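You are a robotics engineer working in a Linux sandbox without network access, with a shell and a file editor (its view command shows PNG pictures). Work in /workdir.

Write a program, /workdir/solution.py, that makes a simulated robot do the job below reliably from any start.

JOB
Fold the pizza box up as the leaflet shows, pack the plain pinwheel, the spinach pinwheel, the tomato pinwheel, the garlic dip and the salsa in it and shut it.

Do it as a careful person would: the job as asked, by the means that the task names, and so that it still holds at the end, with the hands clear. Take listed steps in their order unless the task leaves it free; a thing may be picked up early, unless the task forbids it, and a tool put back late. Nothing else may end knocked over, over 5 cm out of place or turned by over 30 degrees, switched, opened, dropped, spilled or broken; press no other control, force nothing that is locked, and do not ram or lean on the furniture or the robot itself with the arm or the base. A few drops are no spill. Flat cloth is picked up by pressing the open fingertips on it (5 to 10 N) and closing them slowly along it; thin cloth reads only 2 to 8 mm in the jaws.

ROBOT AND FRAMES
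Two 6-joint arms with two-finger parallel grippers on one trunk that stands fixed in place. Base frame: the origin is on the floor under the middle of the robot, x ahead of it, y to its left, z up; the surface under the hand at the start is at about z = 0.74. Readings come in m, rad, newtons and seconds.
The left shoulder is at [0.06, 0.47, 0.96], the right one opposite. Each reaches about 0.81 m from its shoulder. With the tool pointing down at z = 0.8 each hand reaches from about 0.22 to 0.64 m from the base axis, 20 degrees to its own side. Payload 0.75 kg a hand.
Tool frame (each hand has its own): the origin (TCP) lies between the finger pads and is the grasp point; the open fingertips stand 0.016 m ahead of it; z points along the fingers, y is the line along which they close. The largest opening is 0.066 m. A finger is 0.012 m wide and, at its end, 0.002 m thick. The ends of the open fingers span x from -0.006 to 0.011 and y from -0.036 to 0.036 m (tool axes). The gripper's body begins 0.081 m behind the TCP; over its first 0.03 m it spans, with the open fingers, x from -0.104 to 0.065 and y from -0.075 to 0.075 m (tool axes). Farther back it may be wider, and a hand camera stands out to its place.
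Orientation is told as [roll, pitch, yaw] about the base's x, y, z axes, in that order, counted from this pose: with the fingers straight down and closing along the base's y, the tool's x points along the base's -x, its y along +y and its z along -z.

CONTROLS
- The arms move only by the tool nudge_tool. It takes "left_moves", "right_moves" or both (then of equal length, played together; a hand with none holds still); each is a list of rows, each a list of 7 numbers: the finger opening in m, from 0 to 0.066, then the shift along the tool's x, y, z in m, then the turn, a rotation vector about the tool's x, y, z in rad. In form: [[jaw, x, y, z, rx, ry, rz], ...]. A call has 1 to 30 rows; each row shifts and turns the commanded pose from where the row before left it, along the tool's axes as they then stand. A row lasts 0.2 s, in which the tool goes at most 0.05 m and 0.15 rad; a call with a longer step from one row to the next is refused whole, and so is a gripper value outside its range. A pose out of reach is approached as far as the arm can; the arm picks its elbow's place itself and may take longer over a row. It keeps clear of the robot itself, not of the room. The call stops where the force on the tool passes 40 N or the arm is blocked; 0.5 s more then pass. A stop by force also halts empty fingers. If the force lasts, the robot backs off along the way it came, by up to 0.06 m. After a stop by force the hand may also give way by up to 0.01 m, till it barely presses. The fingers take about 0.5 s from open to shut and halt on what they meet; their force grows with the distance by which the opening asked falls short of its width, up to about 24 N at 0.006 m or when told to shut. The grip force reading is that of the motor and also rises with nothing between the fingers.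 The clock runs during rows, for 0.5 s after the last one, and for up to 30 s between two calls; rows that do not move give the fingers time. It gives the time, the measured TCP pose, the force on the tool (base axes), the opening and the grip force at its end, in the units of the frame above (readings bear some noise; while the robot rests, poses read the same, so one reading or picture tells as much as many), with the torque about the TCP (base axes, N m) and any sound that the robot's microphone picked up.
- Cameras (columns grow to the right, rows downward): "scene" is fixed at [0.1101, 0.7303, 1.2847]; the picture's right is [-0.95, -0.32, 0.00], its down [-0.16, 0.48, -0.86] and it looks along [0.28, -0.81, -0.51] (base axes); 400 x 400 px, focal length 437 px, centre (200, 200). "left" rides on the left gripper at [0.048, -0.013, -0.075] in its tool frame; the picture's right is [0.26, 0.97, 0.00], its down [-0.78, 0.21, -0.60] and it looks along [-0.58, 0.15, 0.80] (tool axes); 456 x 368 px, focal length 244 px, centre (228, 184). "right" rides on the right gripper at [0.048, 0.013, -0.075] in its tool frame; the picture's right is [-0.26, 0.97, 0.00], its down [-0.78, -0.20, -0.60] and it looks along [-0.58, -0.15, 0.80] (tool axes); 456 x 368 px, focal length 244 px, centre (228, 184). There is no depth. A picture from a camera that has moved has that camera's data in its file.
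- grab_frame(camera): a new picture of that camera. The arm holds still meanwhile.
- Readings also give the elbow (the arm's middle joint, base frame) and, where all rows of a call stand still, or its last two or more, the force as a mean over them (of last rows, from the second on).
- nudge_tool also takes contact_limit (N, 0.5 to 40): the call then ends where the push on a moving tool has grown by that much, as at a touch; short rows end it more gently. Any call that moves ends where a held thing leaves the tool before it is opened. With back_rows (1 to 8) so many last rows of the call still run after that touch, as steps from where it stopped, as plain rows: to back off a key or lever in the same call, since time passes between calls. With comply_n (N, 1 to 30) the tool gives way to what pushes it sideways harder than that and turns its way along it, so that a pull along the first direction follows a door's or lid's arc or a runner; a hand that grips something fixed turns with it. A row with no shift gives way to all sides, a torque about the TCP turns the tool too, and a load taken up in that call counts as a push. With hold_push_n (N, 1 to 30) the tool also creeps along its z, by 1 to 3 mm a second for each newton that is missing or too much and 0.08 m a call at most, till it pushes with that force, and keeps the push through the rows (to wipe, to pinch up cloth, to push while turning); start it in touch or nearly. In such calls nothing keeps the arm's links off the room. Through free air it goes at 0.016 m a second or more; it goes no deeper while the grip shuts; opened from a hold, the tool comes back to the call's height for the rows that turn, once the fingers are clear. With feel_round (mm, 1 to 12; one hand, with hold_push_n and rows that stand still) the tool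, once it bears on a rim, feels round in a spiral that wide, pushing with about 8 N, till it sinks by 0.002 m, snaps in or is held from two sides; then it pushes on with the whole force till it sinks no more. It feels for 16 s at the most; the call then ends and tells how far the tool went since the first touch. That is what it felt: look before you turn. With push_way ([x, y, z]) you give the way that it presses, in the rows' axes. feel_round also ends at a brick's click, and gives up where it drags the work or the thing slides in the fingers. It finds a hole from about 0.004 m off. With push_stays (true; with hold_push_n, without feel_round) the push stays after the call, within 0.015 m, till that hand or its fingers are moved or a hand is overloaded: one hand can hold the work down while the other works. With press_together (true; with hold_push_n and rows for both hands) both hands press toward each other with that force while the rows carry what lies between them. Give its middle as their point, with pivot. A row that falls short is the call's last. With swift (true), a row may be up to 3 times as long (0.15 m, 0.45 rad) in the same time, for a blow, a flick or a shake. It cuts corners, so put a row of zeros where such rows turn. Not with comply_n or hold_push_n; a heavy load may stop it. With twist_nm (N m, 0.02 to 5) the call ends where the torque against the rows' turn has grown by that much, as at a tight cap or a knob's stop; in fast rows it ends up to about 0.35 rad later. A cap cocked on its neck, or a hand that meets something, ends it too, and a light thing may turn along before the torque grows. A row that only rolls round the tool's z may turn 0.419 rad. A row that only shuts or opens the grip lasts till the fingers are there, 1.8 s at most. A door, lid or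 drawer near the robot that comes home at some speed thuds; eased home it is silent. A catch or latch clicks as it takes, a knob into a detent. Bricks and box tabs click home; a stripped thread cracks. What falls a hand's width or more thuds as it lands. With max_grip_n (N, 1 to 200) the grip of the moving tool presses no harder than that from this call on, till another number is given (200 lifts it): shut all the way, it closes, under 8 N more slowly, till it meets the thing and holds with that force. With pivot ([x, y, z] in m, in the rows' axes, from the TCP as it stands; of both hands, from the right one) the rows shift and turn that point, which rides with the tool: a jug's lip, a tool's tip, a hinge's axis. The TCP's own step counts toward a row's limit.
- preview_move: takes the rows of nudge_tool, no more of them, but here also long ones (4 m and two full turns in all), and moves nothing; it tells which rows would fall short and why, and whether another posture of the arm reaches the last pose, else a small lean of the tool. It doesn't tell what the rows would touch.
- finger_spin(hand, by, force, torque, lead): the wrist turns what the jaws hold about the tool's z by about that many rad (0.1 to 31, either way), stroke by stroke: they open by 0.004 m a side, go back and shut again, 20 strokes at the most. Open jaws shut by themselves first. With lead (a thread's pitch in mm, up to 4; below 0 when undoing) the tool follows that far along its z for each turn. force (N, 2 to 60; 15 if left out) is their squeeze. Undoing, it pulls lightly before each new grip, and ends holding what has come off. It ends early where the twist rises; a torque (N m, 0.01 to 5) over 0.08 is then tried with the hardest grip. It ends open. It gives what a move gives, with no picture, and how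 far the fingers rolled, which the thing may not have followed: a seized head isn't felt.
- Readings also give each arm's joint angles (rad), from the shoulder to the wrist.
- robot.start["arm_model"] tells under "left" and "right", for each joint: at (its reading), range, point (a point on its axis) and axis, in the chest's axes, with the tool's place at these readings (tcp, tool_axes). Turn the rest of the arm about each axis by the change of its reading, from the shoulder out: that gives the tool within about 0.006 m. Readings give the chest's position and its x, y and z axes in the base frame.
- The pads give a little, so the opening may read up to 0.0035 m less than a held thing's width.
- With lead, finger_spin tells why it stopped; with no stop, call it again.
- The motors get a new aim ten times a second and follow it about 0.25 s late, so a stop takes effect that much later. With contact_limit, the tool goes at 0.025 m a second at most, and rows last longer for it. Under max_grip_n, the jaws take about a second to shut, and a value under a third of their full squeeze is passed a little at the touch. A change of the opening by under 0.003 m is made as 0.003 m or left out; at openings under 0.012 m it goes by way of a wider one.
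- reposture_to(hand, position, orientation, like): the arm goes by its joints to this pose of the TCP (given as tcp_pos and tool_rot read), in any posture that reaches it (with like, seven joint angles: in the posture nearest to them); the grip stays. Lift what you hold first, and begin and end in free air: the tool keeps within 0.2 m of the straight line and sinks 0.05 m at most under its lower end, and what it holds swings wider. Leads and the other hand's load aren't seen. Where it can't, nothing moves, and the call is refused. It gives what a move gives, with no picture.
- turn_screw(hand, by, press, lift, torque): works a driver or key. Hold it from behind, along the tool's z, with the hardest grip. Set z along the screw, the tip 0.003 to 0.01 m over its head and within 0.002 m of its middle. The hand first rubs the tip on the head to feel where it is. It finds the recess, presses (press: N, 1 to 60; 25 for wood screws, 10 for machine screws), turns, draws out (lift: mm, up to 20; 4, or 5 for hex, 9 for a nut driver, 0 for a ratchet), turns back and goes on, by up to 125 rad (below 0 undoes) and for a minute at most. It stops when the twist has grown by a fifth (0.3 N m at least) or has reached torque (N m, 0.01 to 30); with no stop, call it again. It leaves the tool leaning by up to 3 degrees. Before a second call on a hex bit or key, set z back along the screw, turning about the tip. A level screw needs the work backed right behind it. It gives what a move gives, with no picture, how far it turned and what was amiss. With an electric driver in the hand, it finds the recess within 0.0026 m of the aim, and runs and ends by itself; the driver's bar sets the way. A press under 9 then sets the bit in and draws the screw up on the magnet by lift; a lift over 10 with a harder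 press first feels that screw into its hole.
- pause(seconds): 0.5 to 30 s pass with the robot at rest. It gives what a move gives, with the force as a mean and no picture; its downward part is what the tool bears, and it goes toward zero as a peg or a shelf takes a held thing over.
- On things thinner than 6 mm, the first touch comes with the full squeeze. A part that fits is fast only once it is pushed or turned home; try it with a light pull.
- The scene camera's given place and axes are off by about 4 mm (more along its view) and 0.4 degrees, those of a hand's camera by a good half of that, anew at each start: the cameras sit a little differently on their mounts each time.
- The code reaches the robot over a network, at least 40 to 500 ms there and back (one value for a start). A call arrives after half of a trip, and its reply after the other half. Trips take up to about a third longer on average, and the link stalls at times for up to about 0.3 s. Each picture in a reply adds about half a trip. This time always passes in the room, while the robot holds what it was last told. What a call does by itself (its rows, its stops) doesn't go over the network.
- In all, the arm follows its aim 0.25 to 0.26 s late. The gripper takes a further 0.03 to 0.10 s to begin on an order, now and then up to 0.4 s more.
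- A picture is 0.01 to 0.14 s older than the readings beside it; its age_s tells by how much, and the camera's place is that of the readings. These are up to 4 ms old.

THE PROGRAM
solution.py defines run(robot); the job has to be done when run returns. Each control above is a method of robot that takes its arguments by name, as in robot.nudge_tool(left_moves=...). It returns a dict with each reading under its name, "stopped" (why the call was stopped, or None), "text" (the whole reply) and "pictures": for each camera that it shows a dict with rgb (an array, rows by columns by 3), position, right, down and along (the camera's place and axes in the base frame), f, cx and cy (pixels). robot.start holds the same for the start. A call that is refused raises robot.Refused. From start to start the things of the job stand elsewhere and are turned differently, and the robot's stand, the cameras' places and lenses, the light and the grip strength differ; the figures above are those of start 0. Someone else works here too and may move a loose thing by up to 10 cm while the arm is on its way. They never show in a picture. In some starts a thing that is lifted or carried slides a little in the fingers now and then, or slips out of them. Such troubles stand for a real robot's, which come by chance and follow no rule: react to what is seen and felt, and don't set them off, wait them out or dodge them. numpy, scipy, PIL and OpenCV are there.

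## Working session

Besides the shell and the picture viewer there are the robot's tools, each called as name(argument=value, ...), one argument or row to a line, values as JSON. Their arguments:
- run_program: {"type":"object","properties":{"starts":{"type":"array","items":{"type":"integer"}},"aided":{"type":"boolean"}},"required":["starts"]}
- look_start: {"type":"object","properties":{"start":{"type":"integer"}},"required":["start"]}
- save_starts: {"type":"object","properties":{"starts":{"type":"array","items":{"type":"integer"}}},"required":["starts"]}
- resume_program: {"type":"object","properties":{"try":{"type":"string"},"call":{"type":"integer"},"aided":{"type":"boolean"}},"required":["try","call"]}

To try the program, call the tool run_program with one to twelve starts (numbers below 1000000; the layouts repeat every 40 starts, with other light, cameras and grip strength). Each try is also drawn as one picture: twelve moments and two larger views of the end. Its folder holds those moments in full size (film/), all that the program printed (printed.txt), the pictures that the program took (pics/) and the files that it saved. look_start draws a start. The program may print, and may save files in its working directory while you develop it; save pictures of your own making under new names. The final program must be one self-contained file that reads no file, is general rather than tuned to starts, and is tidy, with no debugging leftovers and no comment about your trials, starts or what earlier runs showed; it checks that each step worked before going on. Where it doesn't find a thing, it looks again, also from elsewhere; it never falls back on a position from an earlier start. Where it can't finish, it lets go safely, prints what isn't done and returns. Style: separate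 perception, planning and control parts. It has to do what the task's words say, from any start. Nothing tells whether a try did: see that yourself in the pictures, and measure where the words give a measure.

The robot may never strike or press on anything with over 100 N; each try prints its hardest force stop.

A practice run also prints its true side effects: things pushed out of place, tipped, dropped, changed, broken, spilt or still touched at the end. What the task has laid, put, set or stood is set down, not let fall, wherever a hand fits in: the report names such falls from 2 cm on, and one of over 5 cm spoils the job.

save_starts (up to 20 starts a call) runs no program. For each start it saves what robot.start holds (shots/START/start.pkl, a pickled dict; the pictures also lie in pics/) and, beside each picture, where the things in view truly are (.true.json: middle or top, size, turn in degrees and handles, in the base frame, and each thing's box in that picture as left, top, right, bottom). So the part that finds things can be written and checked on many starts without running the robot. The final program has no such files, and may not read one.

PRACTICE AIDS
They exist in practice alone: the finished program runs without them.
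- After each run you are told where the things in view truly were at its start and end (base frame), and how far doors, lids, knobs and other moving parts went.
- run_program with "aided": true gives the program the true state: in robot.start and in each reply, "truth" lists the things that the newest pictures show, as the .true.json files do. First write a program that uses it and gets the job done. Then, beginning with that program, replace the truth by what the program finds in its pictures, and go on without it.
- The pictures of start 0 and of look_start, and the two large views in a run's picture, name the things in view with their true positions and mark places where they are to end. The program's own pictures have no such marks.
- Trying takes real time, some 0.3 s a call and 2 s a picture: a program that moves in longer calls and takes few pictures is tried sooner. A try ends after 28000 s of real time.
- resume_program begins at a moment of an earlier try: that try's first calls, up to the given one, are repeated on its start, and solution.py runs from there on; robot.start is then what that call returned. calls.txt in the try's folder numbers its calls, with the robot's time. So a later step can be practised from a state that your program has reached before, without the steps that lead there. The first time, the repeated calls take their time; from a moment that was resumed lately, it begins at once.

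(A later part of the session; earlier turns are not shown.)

```bash
cd /workdir && cat src/e_work.py && cat src/f_job.py
```

```text
class Workplace:
    """Both arms with what is known about the room: goes to places and looks at things."""

    def __init__(self, robot):
        self.tracker = Tracker(robot.start)
        self.arms = {hand: Arm(robot, hand, self.tracker) for hand in SIGN}
        self.left, self.right = self.arms["left"], self.arms["right"]
        self.left.partner, self.right.partner = self.right, self.left
        self.room = Room(self.tracker, self.arms)
        self.tray, self.view, self.alarms = None, None, {}
        self.goods, self.views_of_goods = {}, deque(maxlen=12)

    @property
    def box(self):
        return self.tracker.box

    @property
    def clicks(self):
        return self.left.clicks + self.right.clicks

    def go(self, arm, goal, jaw=OPEN):
        """Through free air to a pose or a posture."""
        q = goal if np.ndim(goal) == 1 else self.tracker.joints_for(arm.hand, goal)
        if q is None:
            raise Trouble(f"the {arm.hand} hand cannot reach")
        arm.anchor()
        jaw = 0 if arm.loaded else jaw
        if not arm.swing(self.room.route(arm.hand, q, max(jaw, arm.width)), jaw):
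            raise Trouble(f"the {arm.hand} arm was stopped on its way")

    def park(self, arm):
        rest = pose(position=(0.29, -0.52 * SIGN[arm.hand], 1.06)) @ DOWN
        if np.linalg.norm((arm.pose - rest)[:3, 3]) > 0.03:
            self.go(arm, rest)

    def look(self, arm, search=0.0):
        sight = arm.sight()
        verdict = self.tracker.correct(sight, search)
        self.view = self.tracker.camera(arm.hand, arm.q, arm.heading), sight.picture
        return verdict

    def look_at(self, arm, target, distances, like=DOWN, spread=30):
        """Takes the nearest of some viewpoints of a place."""
        views = self.room.viewpoints(arm.hand, np.asarray(target), like, distances, spread, 8)
        views = views or self.room.viewpoints(arm.hand, np.asarray(target), like, (0.15, 0.55), 80, 4)
        if not views:
            raise Trouble(f"the {arm.hand} hand finds nowhere to look from")
        self.go(arm, min(views, key=lambda q: travel(q, arm.q)))

    def find_box(self, arm, within=0.13):
        """Looks for the box from high up, wherever it has got to."""
        for attempt in range(6):
            self.look_at(arm, apply(self.box.floor, (0, self.room.random.uniform(-0.08, 0.05), 0)), (0.34, 0.46),
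                         spread=20 + 10 * attempt)
            if self.look(arm, within) == FITS and self.tracker.last.matched > 300:
                return
        raise Trouble("the box is not to be seen")

    def study(self, arm, spots, measures, within, distances=(0.14, 0.3), tries=4, decide=False):
        """Looks at some spots, given as hand poses, till the doubt about some measures is small; to `decide`,
        also till the estimate has no rival. Tells whether the box has been seen to be as estimated."""
        tracker, seen = self.tracker, False

        def drawback(q):
            telling = np.log(tracker.contrast(arm.hand, q) + 200) if decide and tracker.rival else 0
            return np.log(tracker.doubt(measures, arm.hand, q) + within / 2) + 0.25 * travel(q, arm.q) - telling / 2

        for attempt in range(tries):
            views = [q for T in spots for q in self.room.viewpoints(
                arm.hand, T[:3, 3], T, distances, 45 + 10 * attempt, 40 // len(spots))]
            if not views:
                distances = (distances[0], distances[1] + 0.1)
                continue
            self.go(arm, min(views, key=drawback))
            verdict = self.look(arm)
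            if verdict == DIFFERS and self.look(arm, 0.05) != FITS:
                self.find_box(arm)
            seen |= verdict != UNCLEAR
            if verdict == FITS and tracker.doubt(measures) < within and not (decide and tracker.rival):
                break
        return seen

    def check(self, arm, creases):
        """Looks how far some creases are bent."""
        creases = list({**dict.fromkeys(creases), **self.tracker.rival})
        places = [apply(self.box.frame(name), PANELS[name].outline.mean(0)) for name in creases]
        spots = [leaning(arm.hand, place, 15) @ turn(Z, roll) for place in places for roll in (-70, 0, 70)]
        if not self.study(arm, spots, self.tracker.bends(creases), 1.5, tries=5, decide=True):
            raise Trouble("the box is not clearly seen")
        self.tracker.rival = {}

    def box_is_elsewhere(self, arm):
        """Looks whether the box has left its place. An alarm that has just proved false is not raised again."""
        last = self.alarms.pop(arm.hand, None)
        if self.look(arm) != DIFFERS or last is not None and np.linalg.norm(last - self.box.floor[:3, 3]) < 0.008:
            return False
        self.alarms[arm.hand] = self.box.floor[:3, 3]
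        self.tracker.expect(slip=30)
        return True

    def in_box(self, place, edge=72):
        return np.abs(apply(inverse(self.box.floor), place)[:2]).max() < edge * MM

    def _ground(self, place):
        if self.in_box(place, 97):
            return TABLE + CARD * MM
        return TABLE + TRAY_FLOOR * MM * (np.abs(apply(inverse(self.tray), place) / MM) < TRAY / 2)[:2].all()

    def spot(self, middle, within):
        """Notes where the left camera shows goods round a place, and returns their names."""
        self.look(self.left)
        self.views_of_goods.append(self.view)
        camera, picture = self.view
        found = name_discs(find_discs(camera, picture, middle, within), self.goods)
        for name, disc in found.items():
            self.goods[name] = camera.on_level(camera.pixels(disc.top), self._ground(disc.top) + HEIGHT * MM) - Z * HEIGHT * MM
        self.room.things["goods"] = [disc_block(foot, 10) for foot in self.goods.values()]
        return list(found)

    def lies_at(self, foot):
        """Whether the left camera shows a disc at a place close by."""
        self.look(self.left)
        return any(disc.roundness > 0.5 and np.linalg.norm((disc.top - foot)[:2]) < 0.008
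                   for disc in find_discs(*self.view, foot, 0.02))

    def seek(self, name, first):
        """Looks for one of the goods: at a likely place, then at the tray, the box and all round them."""
        tray, box = self.tray[:3, 3], self.box.floor[:3, 3]
        for attempt, place in enumerate([first, first, tray, box] + [tray, (tray + box) / 2, box] * 3):
            place = place + self.room.random.normal(0, 0.008 * attempt, 3) * [1, 1, 0]
            self.look_at(self.left, place, (0.22, 0.34), leaning("left", place, 5), 25 + 3 * attempt)
            if name in self.spot(place, 0.2):
                return
        self.goods.pop(name, None)
        raise Trouble(f"the {name} is not to be seen")

    def others(self, name):
        return [place for other, place in self.goods.items() if other != name]

    def on_edge(self, name):
        """The face of one of the goods, if the latest pictures show it standing on its edge."""
        places = level_grid((self.tray + self.box.floor)[:3, 3] / 2, 0.26, 4 * MM, RADIUS + 2)
        u, v, _ = apply(inverse(self.box.floor), places).T / MM
        free = (np.maximum(np.abs(u), np.abs(v)) < 80) | (np.abs(u) > 112) | (v > 116)
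        for other in self.others(name):
            free &= np.linalg.norm((places - other)[:, :2], axis=1) > 32 * MM
        return find_on_edge(self.views_of_goods, places[free])

    def survey(self):
        """Finds the blank and what stands round it, and learns the errors of both arms on the blank's outline."""
        right, left = self.right, self.left
        for arm in (right, left):
            arm.anchor()
        self.park(left)
        self.find_box(right, 0.2)
        self.room.things["unseen"] = [block(np.eye(4), (500, -900, 740), (900, 900, 1010), 0),
                                      block(np.eye(4), (150, 0, 740), (900, 900, 870), 0)]
        self._learn_arm(right, [(u, v) for u in (-120, 120) for v in (-260, -120, 100)], 3)
        leaflet = self._find(right, find_leaflet, (0.66, -0.2, 0.84), turn(Y, -50) @ DOWN, "leaflet")
        self.room.things["leaflet"] = [block(leaflet, -LEAFLET / 2 * [0, 1, 0], LEAFLET * [0, 0.5, 1] + [150, 0, 0], 14)]
        self.tracker.lookalikes += faces(leaflet, -LEAFLET / 2 * [0, 1, 0], LEAFLET * [0, 0.5, 1])
        self.room.things["unseen"] = [block(np.eye(4), (150, 0, 740), (900, 900, 870), 0)]
        self._learn_arm(right, [(u, v) for u in (-120, 120) for v in (-260, -120, 100)], 4)
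        self.park(right)
        self._learn_arm(left, [(u, 150) for u in (-100, 0, 100)], 3, (0.28, 0.42))
        self.find_tray((0.44, 0.2, TABLE))
        self.look_at(left, (0.43, 0.42, TABLE), (0.36, 0.46))
        self.look(left)
        clutter = [(np.eye(4), (*spots.min(0) / MM, 740), (*spots.max(0) / MM, 855)) for spots in find_clutter(*self.view)]
        self.room.things["clutter"] = [block(frame, low - 50 * Z, high, 10) for frame, low, high in clutter]
        for thing in clutter + [(self.tray, -TRAY / 2 * [0.85, 0.8, 0], TRAY / 2 * [0.85, 0.8, 4])]:
            self.tracker.lookalikes += faces(*thing)
        del self.room.things["unseen"]
        self._learn_arm(left, [(u, 150) for u in (-100, 0, 100)], 4)
        return True

    def find_tray(self, near):
        self.tray = self._find(self.left, find_tray, near, DOWN, "tray")
        self.room.things["tray"] = tray_blocks(self.tray)

    def _learn_arm(self, arm, places, looks, distances=(0.14, 0.36)):
        spots = [leaning(arm.hand, apply(self.box.floor, np.array([u, v, 0]) * MM), 30) @ turn(X, lean) @ turn(Z, roll)
                 for (u, v), (lean, roll) in zip(itertools.cycle(places), itertools.product((-25, 25), (-100, 0, 100)))]
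        misses = np.concatenate([self.tracker.misses(arm.hand, T, "floor") for T in spots])
        joints = np.degrees(np.eye(len(FIRST_SPREAD))[PART[arm.hand, "joints"]])
        self.study(arm, spots, np.r_[misses, joints], 0, distances, looks)

    def _find(self, arm, finder, where, like, name):
        views = []
        for attempt in range(6):
            self.look_at(arm, where + self.room.random.normal(0, 0.02 * attempt, 3) * [1, 1, 0], (0.34, 0.48), like)
            self.look(arm)
            views.append(self.view)
            found = finder(views[-3:]) if len(views) > 1 else None
            if found is not None:
                return found
        raise Trouble(f"the {name} is not to be seen")


# ======================================================================================
# THE JOB
# ======================================================================================

GENTLE_GRIP = 4                  # newtons, well under what dents food
PACKING_PLACE = 0.375, -0.1, 0   # where both hands reach the box best once its walls stand
SPRUNG_OPEN = {"front wall": 53, "wall top": 50, "inner wall": 45}
AJAR = {"back wall": 70, "lid": 55}
STANDING = 76                    # degrees from which a wing or the flap finds its way into the box


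class Hands(Workplace):
    """Carries out actions on the box."""

    holding = None

    def approach(self, option, hand):
        """Brings a hand to the start of its moves, and returns them as planned after a last look from there."""
        arm = self.arms[hand]
        for attempt in range(3):
            plan = option(self.box)
            misses = self.tracker.misses(hand, plan.contact, plan.panel)
            if self.tracker.doubt(misses) > 2.5:
                self.study(arm, [plan.contact], misses, 1.5, tries=2)
                plan = option(self.box)
            self.go(arm, plan.start.pose, plan.start.jaw)
            if self.box_is_elsewhere(arm):
                raise Trouble("the box is not where it was")
            fresh = option(self.box)
            sure = self.tracker.doubt(misses) < 2.5 + attempt
            if sure and np.linalg.norm((fresh.contact - plan.contact)[:3, 3]) < 0.012:
                return fresh
        raise Trouble("the box does not keep its place")

    @contextmanager
    def doing(self, action, slip, creases, or_else=()):
        """Gets the hands ready for an action, and afterwards frees them and takes over its expected result."""
        spare, option, hold = self.room.choose(action, self.box)
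        if spare < TOO_TIGHT:
            raise Trouble("there is no room for the hands")
        arm = self.arms[option(self.box).hand]
        other = self.arms[OTHER[arm.hand]]
        self.park(arm if hold else other)
        try:
            if hold:
                self.holding = self.approach(hold, other.hand)
                self.lead(other, self.holding["near"])
                other.relent()
            plan = self.approach(option, arm.hand)
            try:
                yield arm, plan
                self.lead(arm, plan["leave"], max_grip_n=200)
            except Trouble:
                slip = max(slip, 15)
                self.back_off(arm)
                raise
            finally:
                unchanged = {name: angle for name, angle in self.box.angles.items() if abs(plan.result.angles[name] - angle) > 22}
                self.tracker.expect(plan.result, slip, creases, or_else or unchanged)
        finally:
            self.end_hold()

    def end_hold(self):
        holding, self.holding = self.holding, None
        if holding:
            self.arms[holding.hand].follow(holding["leave"])

    @staticmethod
    def lead(arm, way, **options):
        if not arm.follow(way, **options):
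            raise Trouble(f"the {arm.hand} hand was stopped")

    def back_off(self, arm):
        """Opens the fingers and draws the hand back. If it is caught, the other hand lets the box go."""
        for _ in range(3):
            arm.move(jaw=np.clip(arm.width + 14, 24, OPEN), max_grip_n=200)
            if arm.move(arm.aim @ shift(z=-50)):
                return
            self.end_hold()

    def pinch(self, arm, way, newtons=200):
        self.lead(arm, way)
        arm.grip(newtons)
        if arm.width < 0.3:
            raise Trouble("the fingers missed the card")

    def lift(self, name):
        with self.doing(lifting(name), 6, {name: 9}) as (arm, plan):
            self.lead(arm, plan["near"])
            arm.settle(1.2 if self.box.angles[name] < 5 else 3)
            self.lead(arm, plan["press"])
            self.lead(arm, plan["shut"], max_grip_n=5 if "ear" in name else 8)
            self.lead(arm, plan["work"])

    def squeeze(self, name):
        with self.doing(squeezing(name), 8, {name: 10, name.replace("side", "back ear"): 6}) as (arm, plan):
            self.lead(arm, plan["near"])
            self.lead(arm, plan["shut"], max_grip_n=200)
            arm.grip()
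            self.lead(arm, plan["work"])

    def handle(self, action, creases, seconds=0.0, slip=9, or_else=()):
        with self.doing(action, slip, creases, or_else) as (arm, plan):
            self.pinch(arm, plan["near"])
            self.lead(arm, plan["work"])
            if seconds:
                arm.wait(seconds)
< truncated lines 309-397 >
... 2] > 4.5 * MM:
                plan.result = self.box.bent({"back wall": 41, "lid": 17})
                plan.parts["leave"] = [Step(step.pose) for step in (plan["near"] + plan["work"])[::-1]]
                return False
            self.lead(arm, plan["hover"])
            self.lead(self.left, self.holding["work"], pace=0.4)
            self.lead(arm, plan["enter"])
            self.lead(self.left, self.holding["ease"])
            self.lead(arm, plan["sink"])
            self.end_hold()
            self.lead(arm, plan["home"])
            arm.wait(5)
            return True

    def ferry(self, name):
        """Takes one of the goods to a free spot in the box and sets it down there."""
        arm = self.left
        taking, put = self._come_to(name)
        self.views_of_goods.clear()
        try:
            self.lead(arm, taking["near"][-1:], pace=0.5)
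            if (arm.pose - arm.aim)[2, 3] > 7 * MM:
                raise Trouble(f"the fingers do not get down round the {name}")
            arm.grip(GENTLE_GRIP)
            self._feel_for(name)
            self.lead(arm, taking["leave"], pace=0.6)
            self._feel_for(name)
            self.go(arm, put(self.box).start.pose)
            self._feel_for(name)
            if self.box_is_elsewhere(arm):
                raise Trouble("the box is not where it was")
            putting = put(self.box)
            self.lead(arm, putting["near"], pace=0.5)
            self._feel_for(name)
        except Trouble:
            self._put_back(taking)
            raise
        self.goods[name] = apply(putting.contact, HELD * MM) * [1, 1, 0] + Z * (TABLE + CARD * MM)
        self._let_go(putting["leave"])

    def _come_to(self, name):
        """Brings the open fingers just over one of the goods and sees on the way, and from there,
        that it has kept its place: (plan to take it, way to put it)."""
        arm = self.left
        for _ in range(6):
            foot = self.goods[name]
            take, put = ferrying(self.room, foot, self.others(name), self.tray, self.box)
            self.go(arm, take(foot, self.box).start.pose)
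            if name not in self.spot(foot, 0.13):
                self.seek(name, foot)
            elif np.linalg.norm(self.goods[name] - foot) < 0.012:
                taking = take(self.goods[name], self.box)
                self.lead(arm, taking["near"][:-1])
                arm.settle(2)
                if self.lies_at(self.goods[name]):
                    return taking, put
                self.lead(arm, taking["near"][:1])
                self.seek(name, foot)
        raise Trouble(f"the {name} does not keep its place")

    def _feel_for(self, name):
        self.left.loaded = 2 * RADIUS - 8 < self.left.width < 2 * RADIUS + 4
        if not self.left.loaded:
            raise Trouble(f"the {name} is not in the fingers")

    def _put_back(self, taking):
        arm = self.left
        if arm.loaded:
            with suppress(Trouble):
                self.go(arm, taking["leave"][0].pose)
            arm.move(shift(z=(taking.contact - arm.aim)[2, 3] / MM) @ arm.aim, pace=0.5)
        self._let_go([Step(arm.aim, 58), Step(shift(z=50) @ arm.aim)])

    def _let_go(self, way):
        self.left.loaded = False
        self.lead(self.left, way[:1] * 3)
        self.lead(self.left, way[1:], max_grip_n=200)

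    def lay_flat(self, name):
        """Pushes one of the goods over if it has come to stand on its edge."""
        face = self.on_edge(name)
        if face is not None:
            _, option, _ = self.room.choose(toppling(face, self.others(name)), self.box, TOO_TIGHT)
            if option:
                plan = option(self.box)
                self.go(self.left, plan.start.pose, 0)
                self.views_of_goods.clear()
                self.lead(self.left, plan["near"] + plan["leave"], pace=0.5)

    def shove(self, action):
        with self.doing(action, 15, {}) as (arm, plan):
            self.lead(arm, plan["near"])
            self.lead(arm, plan["work"], pace=0.7)

    def make_room(self, needs, liked):
        """Moves the box if the hands lack room for the coming actions, given as (action, crease angles)
        with the next one first; True if it did."""
        spares = [self.room.choose(action, self.box.bent(angles))[0] for action, angles in needs]
        room = self.room.room_for(self.box)
        first, least = spares[0], min(*spares, room + AMPLE / 2)
        if least > ENOUGH and room > 0:
            return False
        for moving, move in ((carrying, partial(self.handle, creases={})), (dragging, self.shove)):
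            if moving(self.box, self.box.floor).options:
                spare, place = self.room.place_for(needs, liked, self.box, partial(moving, self.box))
                if place is not None and min(first, room) > 0 and apart(place, self.box.floor) < 0.012:
                    return False
                if spare > max(least + 3, TOO_TIGHT) or spare > TOO_TIGHT > first:
                    move(moving(self.box, place))
                    return True
            if first > 0:
                break
        return len(needs) > 1 and first <= 0 and self.make_room(needs[:1], liked)


class Job(Hands):
    """The leaflet's steps. Each looks at what the box is like and does the next thing, till its goal is seen to be met."""

    def __init__(self, robot):
        super().__init__(robot)
        self.bends_owed = dict.fromkeys(WINGS, 3)      # tries that are left to bend each wing with a firm grip
        self.tried, self.in_order, self.lid_pressed = Counter(), False, False

    def achieve(self, step, creases, tries, goal):
        for attempt in range(tries):
            try:
                if attempt and creases:
                    self.check(self.right, creases)
                if step():
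                    return
            except Trouble as trouble:
                print(f"{goal}: {trouble}; trying again")
        raise Trouble(f"could not {goal}")

    def get_bearings(self):
        self.achieve(self.survey, (), 3, "find the blank and the tray")

    def raise_sides(self):
        def ease(side):
            ear = side + " back ear"
            return min(self.room.choose(lifting(ear), self.box)[0], self.room.choose(tilting(side), self.box.bent({ear: 20}))[0], 5)

        for side in sorted(SIDES, key=ease, reverse=True):
            self.achieve(partial(self._raise_side, side), [side + " side", side + " back ear"], 24, f"fold the {side} side up")

    def _raise_side(self, side):
        wall, ear = side + " side", side + " back ear"
        angle = self.box.angles[wall]
        if angle > 79:
            return True
        stages = [(lifting(ear), {}), (tilting(side), {ear: 20}), (lifting(wall), {wall: 20}),
                  (squeezing(wall), {wall: 32}), (overbending(wall), {wall: 62})]
        stage = 4 if angle > 48 else 3 if angle > 28 else 2 if angle > 12 else int(self.box.angles[ear] > 12)
        if self.make_room([(stages[stage][0], {})] + stages[stage + 1:], (0.37 - 0.02 * SIDES[side], -0.2, 0)):
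            return False
        if stage in (0, 2):
            self.lift(wall if stage else ear)
        elif stage == 1:
            self.handle(tilting(side), {wall: 8, ear: 5}, 8)
        elif stage == 3:
            self.squeeze(wall)
        else:
            self.handle(overbending(wall), {wall: 5, ear: 14, side + " front ear": 5}, 12)

    def turn_ears_in(self, end):
        for side in SIDES:
            self.achieve(partial(self._turn_ear_in, side, end), [f"{side} {end} ear"], 8, f"turn the {side} {end} ear in")

    def _turn_ear_in(self, side, end):
        ear = f"{side} {end} ear"
        if self.box.angles[ear] > 72:
            return True
        ears = [f"{side} {end} ear" for side in SIDES]
        liked = (0.36, -0.22, 0) if end == "front" else PACKING_PLACE
        if not self.make_room([(rolling(name), {}) for name in ears if self.box.angles[name] <= 72], liked):
            self.handle(rolling(ear), {ear: 6}, 10 if end == "front" else 4)

    def roll_front_wall(self):
        self.achieve(self._roll_front_wall, ["front wall", "inner wall"], 20, "roll the front wall over")

    def _roll_front_wall(self):
        angles = self.box.angles
        if self.clicks:
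            self.tracker.lock({**ROLLED, **UPRIGHT})
            self.press(pressing_wall_top(), 1)
            return True
        if angles["front wall"] > 80:      # nothing but its tabs can keep it so upright
            self.tracker.expect(self.box.bent(ROLLED), 2, {"wall top": 6, "inner wall": 6})
            self.press(pressing_wall_top(), 1)
            return None if self.clicks else self.seat_tabs()
        flat = angles["front wall"] < 14
        needs = [(tipping_forward(), {}), (rolling_over(), {"front wall": 25})] if flat else [(rolling_over(), {})]
        if not self.make_room(needs, (0.38, -0.15, 0)):
            return self.tip_forward() if flat else self.roll()

    def raise_lid_flaps(self):
        for name in (*WINGS, "flap"):
            self.achieve(partial(self._raise_lid_part, name), [name, "back wall", "lid"], 12, f"fold the {name} up")

    def _lid_needs(self, raised):
        angles, needs = self.box.angles, []
        for wing in WINGS:
            if angles[wing] < 45:
                needs += [(raising_wing(wing), raised), (overbending_wing(wing), {**raised, wing: 60})]
            elif not self._stands(wing):
                needs += [(overbending_wing(wing), raised)]
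        wings_up = {**raised, "far wing": 84, "near wing": 84}
        return needs + [(raising_flap(), wings_up), (pushing_lid(), {**wings_up, "flap": 84})] + self._packing_needs()

    @staticmethod
    def _packing_needs():
        opened = {"back wall": 41, "lid": 10, "flap": 84, "far wing": 84, "near wing": 84}
        return [(setting_down(SPOTS[0]), opened), (setting_down(SPOTS[-1]), opened), (pushing_lid(shut=True), opened)]

    def _lifts_lid(self, least):
        """If the lid slopes by less than some degrees, tips the box back to bend the back wall; True if it had to."""
        if self.box.angles["back wall"] + self.box.angles["lid"] > least:
            return False
        if not self.make_room([(tipping_back(), {})] + self._lid_needs({"back wall": 28, "lid": 0}), PACKING_PLACE):
            self.tip_back()
        return True

    def _stands(self, name):
        return self.box.angles[name] > STANDING and not self.bends_owed.get(name)

    def _raise_lid_part(self, name):
        if self._stands(name):
            return True
        needs, untouched = self._lid_needs({}), self.box.angles["far wing"] < 20
        if self._lifts_lid(21 if untouched else 12) or self.make_room(needs, PACKING_PLACE):
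            return False
        if self.room.choose(needs[0][0], self.box)[0] < TOO_TIGHT and self._lifts_lid(21):
            return False
        if name == "flap" or self.box.angles[name] < 45:
            self.handle(needs[0][0], {name: 8, "back wall": 3, "lid": 3}, 10 if name == "flap" else 1)
        else:
            self.bends_owed[name] = 0 if self.bend_wing(name) else max(self.bends_owed[name] - 1, 0)

    def raise_back_wall(self):
        self.achieve(self._raise_back_wall, ["back wall", "lid"], 7, "fold the back wall up")
        with suppress(Trouble):
            self.press(pressing_wall_top(), 1)

    def _raise_back_wall(self):
        if self.box.angles["back wall"] > 35:
            return True
        cramped = self.room.choose(pushing_lid(), self.box)[0] < TOO_TIGHT
        if not self._lifts_lid(20 if cramped else 8) and not self.make_room([(pushing_lid(), {})], PACKING_PLACE):
            self.push_lid()

    def pack(self):
        self.achieve(lambda: not self.make_room(self._packing_needs(), PACKING_PLACE), ["back wall"], 5, "make room for packing")
        self.park(self.right)
        self.achieve(self._pack_next, (), 20, "pack the five things")

    def _pack_next(self):
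        if not self.in_order:
            with suppress(Trouble):
                self.find_tray(self.tray[:3, 3])
            self.spot(self.tray[:3, 3], 0.2)
        if not self.in_order and self.tried:
            self.find_box(self.left)
            self.look_at(self.left, self.box.floor[:3, 3], (0.22, 0.34))
            self.spot(self.box.floor[:3, 3], 0.2)
        waiting = [name for name in GOODS if not (name in self.tried and name in self.goods and self.in_box(self.goods[name]))]
        if not waiting:
            return True
        name, self.in_order = waiting[0], False
        self.tried[name] += 1
        if self.tried[name] > 2:
            self.lay_flat(name)
        if self.tried[name] > 1 or name not in self.goods:
            self.seek(name, self.goods.get(name, self.tray[:3, 3]))
        self.ferry(name)
        self.seek(name, self.box.floor[:3, 3])
        self.in_order = True

    def shut(self):
        self.achieve(self._shut, ["back wall", "lid"], 16, "shut the lid")

    def _shut(self):
        slope, pressed, self.lid_pressed = self.box.angles["back wall"] + self.box.angles["lid"], self.lid_pressed, False
        if pressed and slope > 177:
            return True
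        if slope > 168:
            self.lid_pressed = self.press(pressing_lid(), 10, {"back wall": 3, "lid": 4}) < 10
        elif any(self.bends_owed.values()):
            wing = max(WINGS, key=self.bends_owed.get)
            if not self.make_room([(overbending_wing(wing, held=False), {})], PACKING_PLACE):
                self.bends_owed[wing] -= 1
                self.bend_wing(wing, held=False)
        elif not self.make_room([(pushing_lid(shut=True), {})], PACKING_PLACE) and not self.push_lid_shut():
            self.bends_owed = dict.fromkeys(WINGS, 1)

    def clear_hands(self):
        for arm in (self.left, self.right):
            for _ in range(3):
                try:
                    self.park(arm)
                    break
                except Trouble:
                    with suppress(Trouble):
                        self.back_off(arm)
                        arm.move(shift(z=40) @ arm.aim)


def run(robot):
    job = Job(robot)
    stages = [("find the blank and the tray", job.get_bearings),
              ("fold the sides up", job.raise_sides),
              ("turn the front ears in", partial(job.turn_ears_in, "front")),
              ("roll the front wall over", job.roll_front_wall),
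              ("turn the back ears in", partial(job.turn_ears_in, "back")),
              ("fold the lid's wings and flap up", job.raise_lid_flaps),
              ("fold the back wall up", job.raise_back_wall),
              ("pack the pinwheels and the dips", job.pack),
              ("shut the lid", job.shut)]
    try:
        while stages:
            stages[0][1]()
            print("Done:", stages.pop(0)[0])
    except Trouble as trouble:
        print(f"Stopped: {trouble}. Not done: {'; '.join(name for name, _ in stages)}.")
    finally:
        job.clear_hands()
```

```bash
cd /workdir && ls runs/079_start218/pics/*.png | wc -l; ls runs/079_start218/pics/*left.png | tr '\n' ' '; cat runs/079_start218/printed.txt | head -30; sed -n 1,200p dev/mont.py | head -30; grep -n "def find_discs" -A75 src/b_see.py
```

```text
36
runs/079_start218/pics/000_left.png runs/079_start218/pics/036_left.png runs/079_start218/pics/039_left.png runs/079_start218/pics/042_left.png runs/079_start218/pics/044_left.png runs/079_start218/pics/047_left.png runs/079_start218/pics/049_left.png runs/079_start218/pics/052_left.png runs/079_start218/pics/054_left.png runs/079_start218/pics/057_left.png runs/079_start218/pics/060_left.png runs/079_start218/pics/063_left.png runs/079_start218/pics/065_left.png runs/079_start218/pics/067_left.png runs/079_start218/pics/070_left.png runs/079_start218/pics/072_left.png runs/079_start218/pics/075_left.png runs/079_start218/pics/077_left.png runs/079_start218/pics/080_left.png runs/079_start218/pics/082_left.png runs/079_start218/pics/084_left.png runs/079_start218/pics/087_left.png runs/079_start218/pics/089_left.png runs/079_start218/pics/091_left.png import sys
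from PIL import Image, ImageDraw
# mont.py out cols scale files...
out,cols,sc=sys.argv[1],int(sys.argv[2]),float(sys.argv[3]); fs=sys.argv[4:]
ims=[Image.open(f).convert('RGB') for f in fs]
ims=[i.resize((int(i.width*sc),int(i.height*sc)),Image.LANCZOS) for i in ims]
w=max(i.width for i in ims);h=max(i.height for i in ims)
W=Image.new('RGB',(w*cols,h*((len(ims)+cols-1)//cols)))
for k,i in enumerate(ims):
    ImageDraw.Draw(i).text((2,2),fs[k].split('/')[-1][:-4],fill=(255,255,0))
    W.paste(i,((k%cols)*w,(k//cols)*h))
W.save(out)
290:def find_discs(camera, picture, middle, within):
291-    """The round things of the goods' size that lie on the table, the tray or the box's floor near a place."""
292-    tops, discs = level_grid(middle, within, 4 * MM, HEIGHT + 3), []
293-    tops = tops[shown(camera, picture, tops)]
294-    scores = roundness(camera, picture, tops)
295-    while len(discs) < 9 and scores.max(initial=0) > 0.33:
296-        fine = level_grid(tops[scores.argmax()], 5 * MM, MM, HEIGHT + 3)
297-        fine_scores = roundness(camera, picture, fine)
298-        top = np.average(fine, 0, np.exp(40 * fine_scores))
299-        scores[np.linalg.norm(tops - top, axis=1) < 1.7 * RADIUS * MM] = 0
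300-        rim = top + np.r_[0.86 * ROUND, 0.93 * ROUND] * RADIUS * MM
301-        rim = rim[shown(camera, picture, rim)]
302-        if len(rim):
303-            colour = np.median(sample(picture.colour, camera.pixels(rim)), axis=0)
304-            discs.append(Disc(top, fine_scores.max(), -np.diff(np.log(colour + 6))))
305-    return discs
306-
307-
308-def find_on_edge(views, places):
309-    """The face of a disc that stands on its edge at one of these places, as a pose with z out of it;
310-    None unless three views agree on one."""
311-    def agreed(facing):
312-        scores = np.zeros((len(views) + 2, len(places)))
313-        for row, (camera, picture) in zip(scores, views):
314-            rays = camera.place[:3, 3] - places
315-            faced = shown(camera, picture, places) & (rays @ facing[:3, 2] > 0.35 * np.linalg.norm(rays, axis=1))
316-            row[faced] = roundness(camera, picture, places[faced], facing)
317-        scores = np.sort(scores, 0)[-3]
318-        return scores.max(), pose(position=places[scores.argmax()]) @ facing
319-
320-    score, face = max((agreed(turn(Z, heading) @ turn(Y, 90)) for heading in range(0, 360, 15)), key=lambda found: found[0])
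321-    return face if score > 0.47 else None
322-
323-
324-def name_discs(discs, known):
325-    """Which disc is which of the goods, by the colour of its rim and by the places where they were last seen."""
326-    def doubt(disc, name):
327-        usual, palest, round_enough = map(np.array, LOOKS[name])
328-        tint = usual * np.clip(disc.tint @ usual / (usual @ usual), palest, 1.4)
329-        strange = min(((disc.tint - tint) ** 2).sum() / (0.03 + 0.06 * np.linalg.norm(tint)) ** 2, 16)
330-        stayed = name in known and np.linalg.norm((disc.top - known[name])[:2]) < 0.018
331-        return min(strange - 14 * stayed + 60 * max(round_enough - disc.roundness, 0), 9)
332-
333-    doubts = np.array([[doubt(disc, name) for name in GOODS] for disc in discs]).reshape(-1, len(GOODS))
334-    return {GOODS[k]: discs[i] for i, k in zip(*linear_sum_assignment(doubts)) if doubts[i, k] < 9}
335-
336-
337-def twist(axis, point):
338-    return np.r_[np.cross(point, axis), axis]
339-
340-
341-def six_twists(frame):
342-    return np.array([np.r_[axis, 0, 0, 0] for axis in frame[:3, :3].T]
343-                    + [twist(axis, frame[:3, 3]) for axis in frame[:3, :3].T])
344-
345-
346-def small_pose(six):
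347-    return pose(spin(six[3:]), six[:3])
348-
349-
350-def _unknowns():
351-    """Everything that the pictures have to tell, and how far off it may be before they do."""
352-    degree = np.radians(1)
353-    spreads = {"place": [0.1, 0.1, 0.5], "creases": [0.7 * degree] * len(CREASES),
354-               "wobble": [0.4 * MM] * 3 + [0.1 * degree] * 3}
355-    for hand in SIGN:
356-        spreads[hand, "joints"] = np.array([1.2, 1.2, 1.2, 2.2, 2.2, 2.2]) * degree
357-        spreads[hand, "flex"] = np.array([0, 0.1, 0.15, 0.8, 0.8, 0]) * degree + 1e-6
358-        spreads[hand, "play"] = np.full(6, 0.15) * degree
359-        spreads[hand, "base"] = [5 * MM] * 3 + [0.3 * degree] * 3
360-        spreads[hand, "mount"] = [2.5 * MM] * 3 + [0.3 * degree] * 3
361-    ends = np.cumsum([len(spread) for spread in spreads.values()])
362-    return ({key: slice(end - len(spread), end) for (key, spread), end in zip(spreads.items(), ends)},
363-            np.concatenate(list(spreads.values())))
364-
365-
```

```bash
cd /workdir && P=runs/079_start218/pics; python3 dev/mont.py tmp/m.png 3 0.9 $P/060_left.png $P/063_left.png $P/065_left.png $P/070_left.png $P/080_left.png $P/091_left.png; grep -n "^LOOKS" -A10 src/*.py; grep -n "def roundness" -B2 -A28 src/b_see.py; sed -n 1,80p dev/lib.py
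```

```text
src/b_see.py:254:LOOKS = dict(zip(GOODS, [((0.1, 0.19), 0.8, 0.78), ((0.02, 0.37), 0.8, 0.68), ((0.34, 0.26), 0.8, 0.79),
src/b_see.py-255-                         ((-0.42, -0.47), 0.3, 0.7), ((1.1, 0.13), 0.3, 0.7)]))
src/b_see.py-256-Disc = namedtuple("Disc", "top roundness tint")
src/b_see.py-257-
src/b_see.py-258-
src/b_see.py-259-def roundness(camera, picture, tops, facing=np.eye(4)):
src/b_see.py-260-    """How clearly, from 0 to 1, the picture shows the edge of a disc's face round each of these places.
src/b_see.py-261-    Where the side of a lying disc shows, that is in shade and so has to be darker than the top."""
src/b_see.py-262-    ring, normal = apply(facing, ROUND), facing[:3, 2]
src/b_see.py-263-    rims = tops[:, None] + ring * RADIUS * MM
src/b_see.py-264-    pixels, tone = camera.pixels(rims), np.log(picture.colour + 12).astype(np.float32)
257-
258-
259:def roundness(camera, picture, tops, facing=np.eye(4)):
260-    """How clearly, from 0 to 1, the picture shows the edge of a disc's face round each of these places.
261-    Where the side of a lying disc shows, that is in shade and so has to be darker than the top."""
262-    ring, normal = apply(facing, ROUND), facing[:3, 2]
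263-    rims = tops[:, None] + ring * RADIUS * MM
264-    pixels, tone = camera.pixels(rims), np.log(picture.colour + 12).astype(np.float32)
265-    tone += 2 * (tone - tone.mean(2, keepdims=True))
266-    along = camera.pixels(rims + np.cross(normal, ring) * MM) - pixels
267-    along /= np.linalg.norm(along, axis=2, keepdims=True) + 1e-9
268-    outward = along[..., ::-1] * [-1, 1]
269-    reach, side = (((camera.pixels(rims + way * MM) - pixels) * outward).sum(2) for way in (ring * 2, -Z * HEIGHT * normal[2]))
270-
271-    def change(way):
272-        way = way * np.maximum(reach, 1.5)[..., None]
273-        return sample(tone, pixels + way) - sample(tone, pixels - way)
274-
275-    across, seen = change(outward), sample(grown(picture.open, -2).astype(np.float32), pixels) > 0.9
276-    edge = np.maximum(np.linalg.norm(across, axis=2) - np.linalg.norm(change(along), axis=2), 0)
277-    edge[(side > 3) & (across.sum(2) > 0)] = 0
278-    return (seen * edge / (edge + 0.18)).sum(1) / np.maximum(seen.sum(1), 0.7 * len(ROUND))
279-
280-
281-def level_grid(place, half, pitch, height):
282-    offsets = np.arange(-half, half + pitch / 2, pitch)
283-    return np.stack(np.meshgrid(place[0] + offsets, place[1] + offsets, TABLE + height * MM), -1).reshape(-1, 3)
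284-
285-
286-def shown(camera, picture, points):
287-    return (sample(picture.open.astype(np.float32), camera.pixels(points)) > 0.5) & (camera.depth(points) > 0.06)
import glob,pickle,time,json,sys
exec(''.join(open(f).read() for f in sorted(glob.glob('/workdir/src/*.py'))))
from PIL import Image, ImageDraw
np.set_printoptions(precision=1,suppress=True,linewidth=170)
SHORT={n:''.join(w[0] for w in n.split()).upper() for n in CREASES}; SHORT.update({'far wing':'FWi','near wing':'NWi','flap':'FL'})
def overlay(tr,sight,rgb,state=None,tag=''):
    state=tr.state if state is None else state
    cam=tr._view(state,sight.hand,sight.q,sight.heading)[1]; o=outline_of(tr._box(state),cam); im=rgb.copy(); P=sight.picture
    im[P.misfit(o.drawn)]=(255,0,255)
    e=~P.open&grown(P.open,1); im[e]=(0,120,255)
    g=P.card_edges(o.pixels,o.normals,3)
    for p,x in zip(o.pixels,g): cv2.circle(im,tuple(int(round(v*8)) for v in p),8,(255,0,0) if not abs(x)<2 else (0,255,0),-1,shift=3)
    im=Image.fromarray(im); ImageDraw.Draw(im).text((2,2),tag,fill=(255,255,0)); return im
def montage(ims,cols=3,sc=1,out='/workdir/tmp/m.png'):
    w,h=int(456*sc),int(368*sc); W=Image.new('RGB',(w*cols,h*((len(ims)+cols-1)//cols)))
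    for k,im in enumerate(ims): W.paste(im.resize((w,h),Image.LANCZOS),((k%cols)*w,(k//cols)*h))
    W.save(out)
def startof(s): return pickle.load(open(f'/workdir/shots/{s}/start.pkl','rb'))
def why(room,action,box,top=6):
    out=[]
    for hold in (action.holds or [None])[:2]:
      H=hold and hold(box)
      for o in ([hold] if hold else [])+list(action.options):
        plan=o(box); q=None; m={}
        def put(k,v,tag):
            if v<m.get(k,(99,))[0]: m[k]=(v,tag)
        for pn,part in plan.parts.items():
            for k,step in enumerate(part):
                tag='%s%d'%(pn[0],k); q=room.tracker.joints_for(plan.hand,step.pose,q)
                if q is None: put('FAR',-999,tag); break
                T,_,J=arm_chain(plan.hand,q); P,R=arm_balls(T,J,step.jaw or plan.start.jaw); n=2*len(FINGER_POINTS)
                put('reach',(0.602-np.linalg.norm(J[4]-J[0]))/MM,tag); put('robot',ROBOT.gap(P,R),tag)
                j=np.minimum(q-JOINT_RANGE[0],JOINT_RANGE[1]-q).argmin(); put('q%d'%j,(joint_margin(q)-.04)*200,tag); put('straight',(q[4]-.22)*200,tag)
                for name,th in room.things.items():
                    if th: put(name,Solids(th).gap(P,R),tag)
                if H and o is not hold and room.tracker.joints_for(H.hand,H.contact) is not None: put('other',Solids(room._arm_blocks(H.hand,room.tracker.joints_for(H.hand,H.contact),H.start.jaw,25)).gap(P,R),tag)
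                g=Solids([table_block(2)]).gap(P[n:],R[n:]); g<0 and put('table',g,tag)
                if step.box: g=Solids(box_blocks(step.box,2)).gap(P[n:],R[n:]); g<0 and put('box',g,tag)
            if q is None: break
        args=[tuple(a) if isinstance(a,Grasp) else a for a in o.args if not isinstance(a,(partial,np.ndarray))]
        out.append((min([v for v,_ in m.values()]+[99])+(1e4 if o is hold else 0),('HOLD ' if o is hold else '')+str(args)+' '+' '.join('%s=%.0f@%s'%(k,*v) for k,v in m.items() if v[0]<14)))
      for _,l in sorted(out,key=lambda t:-t[0])[:top]: print('   ',l)
      break
def unplain(o):
    if isinstance(o,tuple) and len(o)==3 and isinstance(o[0],str) and o[0]=='Box': return Box(*o[1:])
    if isinstance(o,dict): return {k:unplain(v) for k,v in o.items()}
    return o
def state_of(run,cp,n=None):
    d=glob.glob('/workdir/runs/%03d_start%s'%(int(run.split('_')[0]),run.split('_')[1]))[0]
    st=unplain(pickle.load(open(f'{d}/cp_{cp}.pkl','rb'))); tr=Tracker.__new__(Tracker); tr.__dict__.update(st['tracker']); tr.free_views={}
    if n:
        l=[l for l in pickle.load(open(d+'/log.pkl','rb')) if 'x' in l and l['n']>=n][0]; tr.state,tr.covariance=l['x'].copy(),l['P'].copy(); tr.rival=l['rival']
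    class A: pass
    arms={}
    for h,a in st['arms'].items(): arms[h]=A(); arms[h].__dict__.update(a)
    room=Room(tr,arms); room.things=st['things']; return tr,room,st
def place(T): return '[%.0f %.0f %.0f]'%(*T[:2,3]*1e3,np.degrees(np.arctan2(T[1,0],T[0,0])))
```

View /workdir/tmp/m.png

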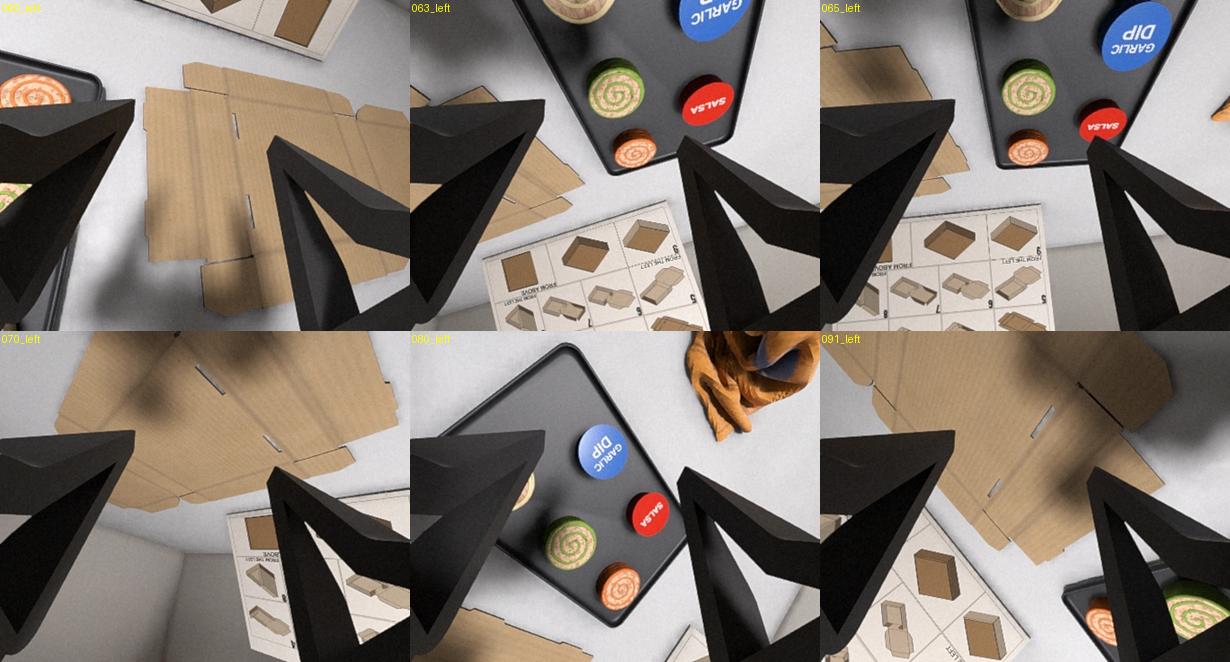

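```bash
cd /workdir && P=runs/079_start218/pics; python3 dev/mont.py tmp/m.png 4 0.7 $P/0{63,65,67,70,72,75,77,80,82,84,87,89}_left.png; cat runs/079_start218/calls.txt | sed -n 60,100p | cut -c1-120; grep -n "def viewpoints" -A45 src/c_plan.py
```

```text
60 123.7 s grab_frame
61 127.2 s nudge_tool
62 127.3 s grab_frame
63 130.0 s nudge_tool
64 130.1 s grab_frame
65 132.5 s nudge_tool
66 132.6 s grab_frame
67 135.7 s nudge_tool
68 135.8 s grab_frame
69 138.7 s nudge_tool
70 138.8 s grab_frame
71 142.2 s nudge_tool
72 142.3 s grab_frame
274:    def viewpoints(self, hand, target, like, distances, spread=50, count=40):
275-        """Free postures, turned up to `spread` degrees from the pose `like`, that show the target above the fingers."""
276-        solids, found = self.solids(hand), []
277-        focal, centre, _ = self.tracker.lens[hand]
278-        for _ in range(count * 15):
279-            turned = self.random.uniform(-1, 1, 3) * np.radians(spread) * [0.8, 0.8, 1.4]
280-            place = pose(like[:3, :3] @ spin(turned)) @ self.tracker.mount[hand]
281-            ray = place[:3, :3] @ np.r_[(self.random.uniform((180, 75), (290, 125)) - centre) / focal, 1]
282-            place[:3, 3] = target - ray / np.linalg.norm(ray) * self.random.uniform(*distances)
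283-            if behind_platform(place[:3, 3], target[None])[0]:
284-                continue
285-            q = self.tracker.joints_for(hand, place @ inverse(self.tracker.mount[hand]))
286-            if q is not None and ray[2] < -0.3 and self.gap(hand, q, OPEN, solids) > 6:
287-                found.append(q)
288-            if len(found) == count:
289-                break
290-        return found
291-
292-
293-def travel(a, b):
294-    """About how far the hand's parts go between two postures, in metres."""
295-    return np.abs(a - b) @ [0.5, 0.5, 0.4, 0.2, 0.2, 0.1]
296-
297-
298-def leaning(hand, place, lean):
299-    """The hand over a place, its back leaning toward its shoulder and its camera on that side."""
300-    away = place - SHOULDER[hand]
301-    return pose(position=place) @ turn(Z, np.degrees(np.arctan2(away[1], away[0]))) @ turn(Y, -lean) @ DOWN
```

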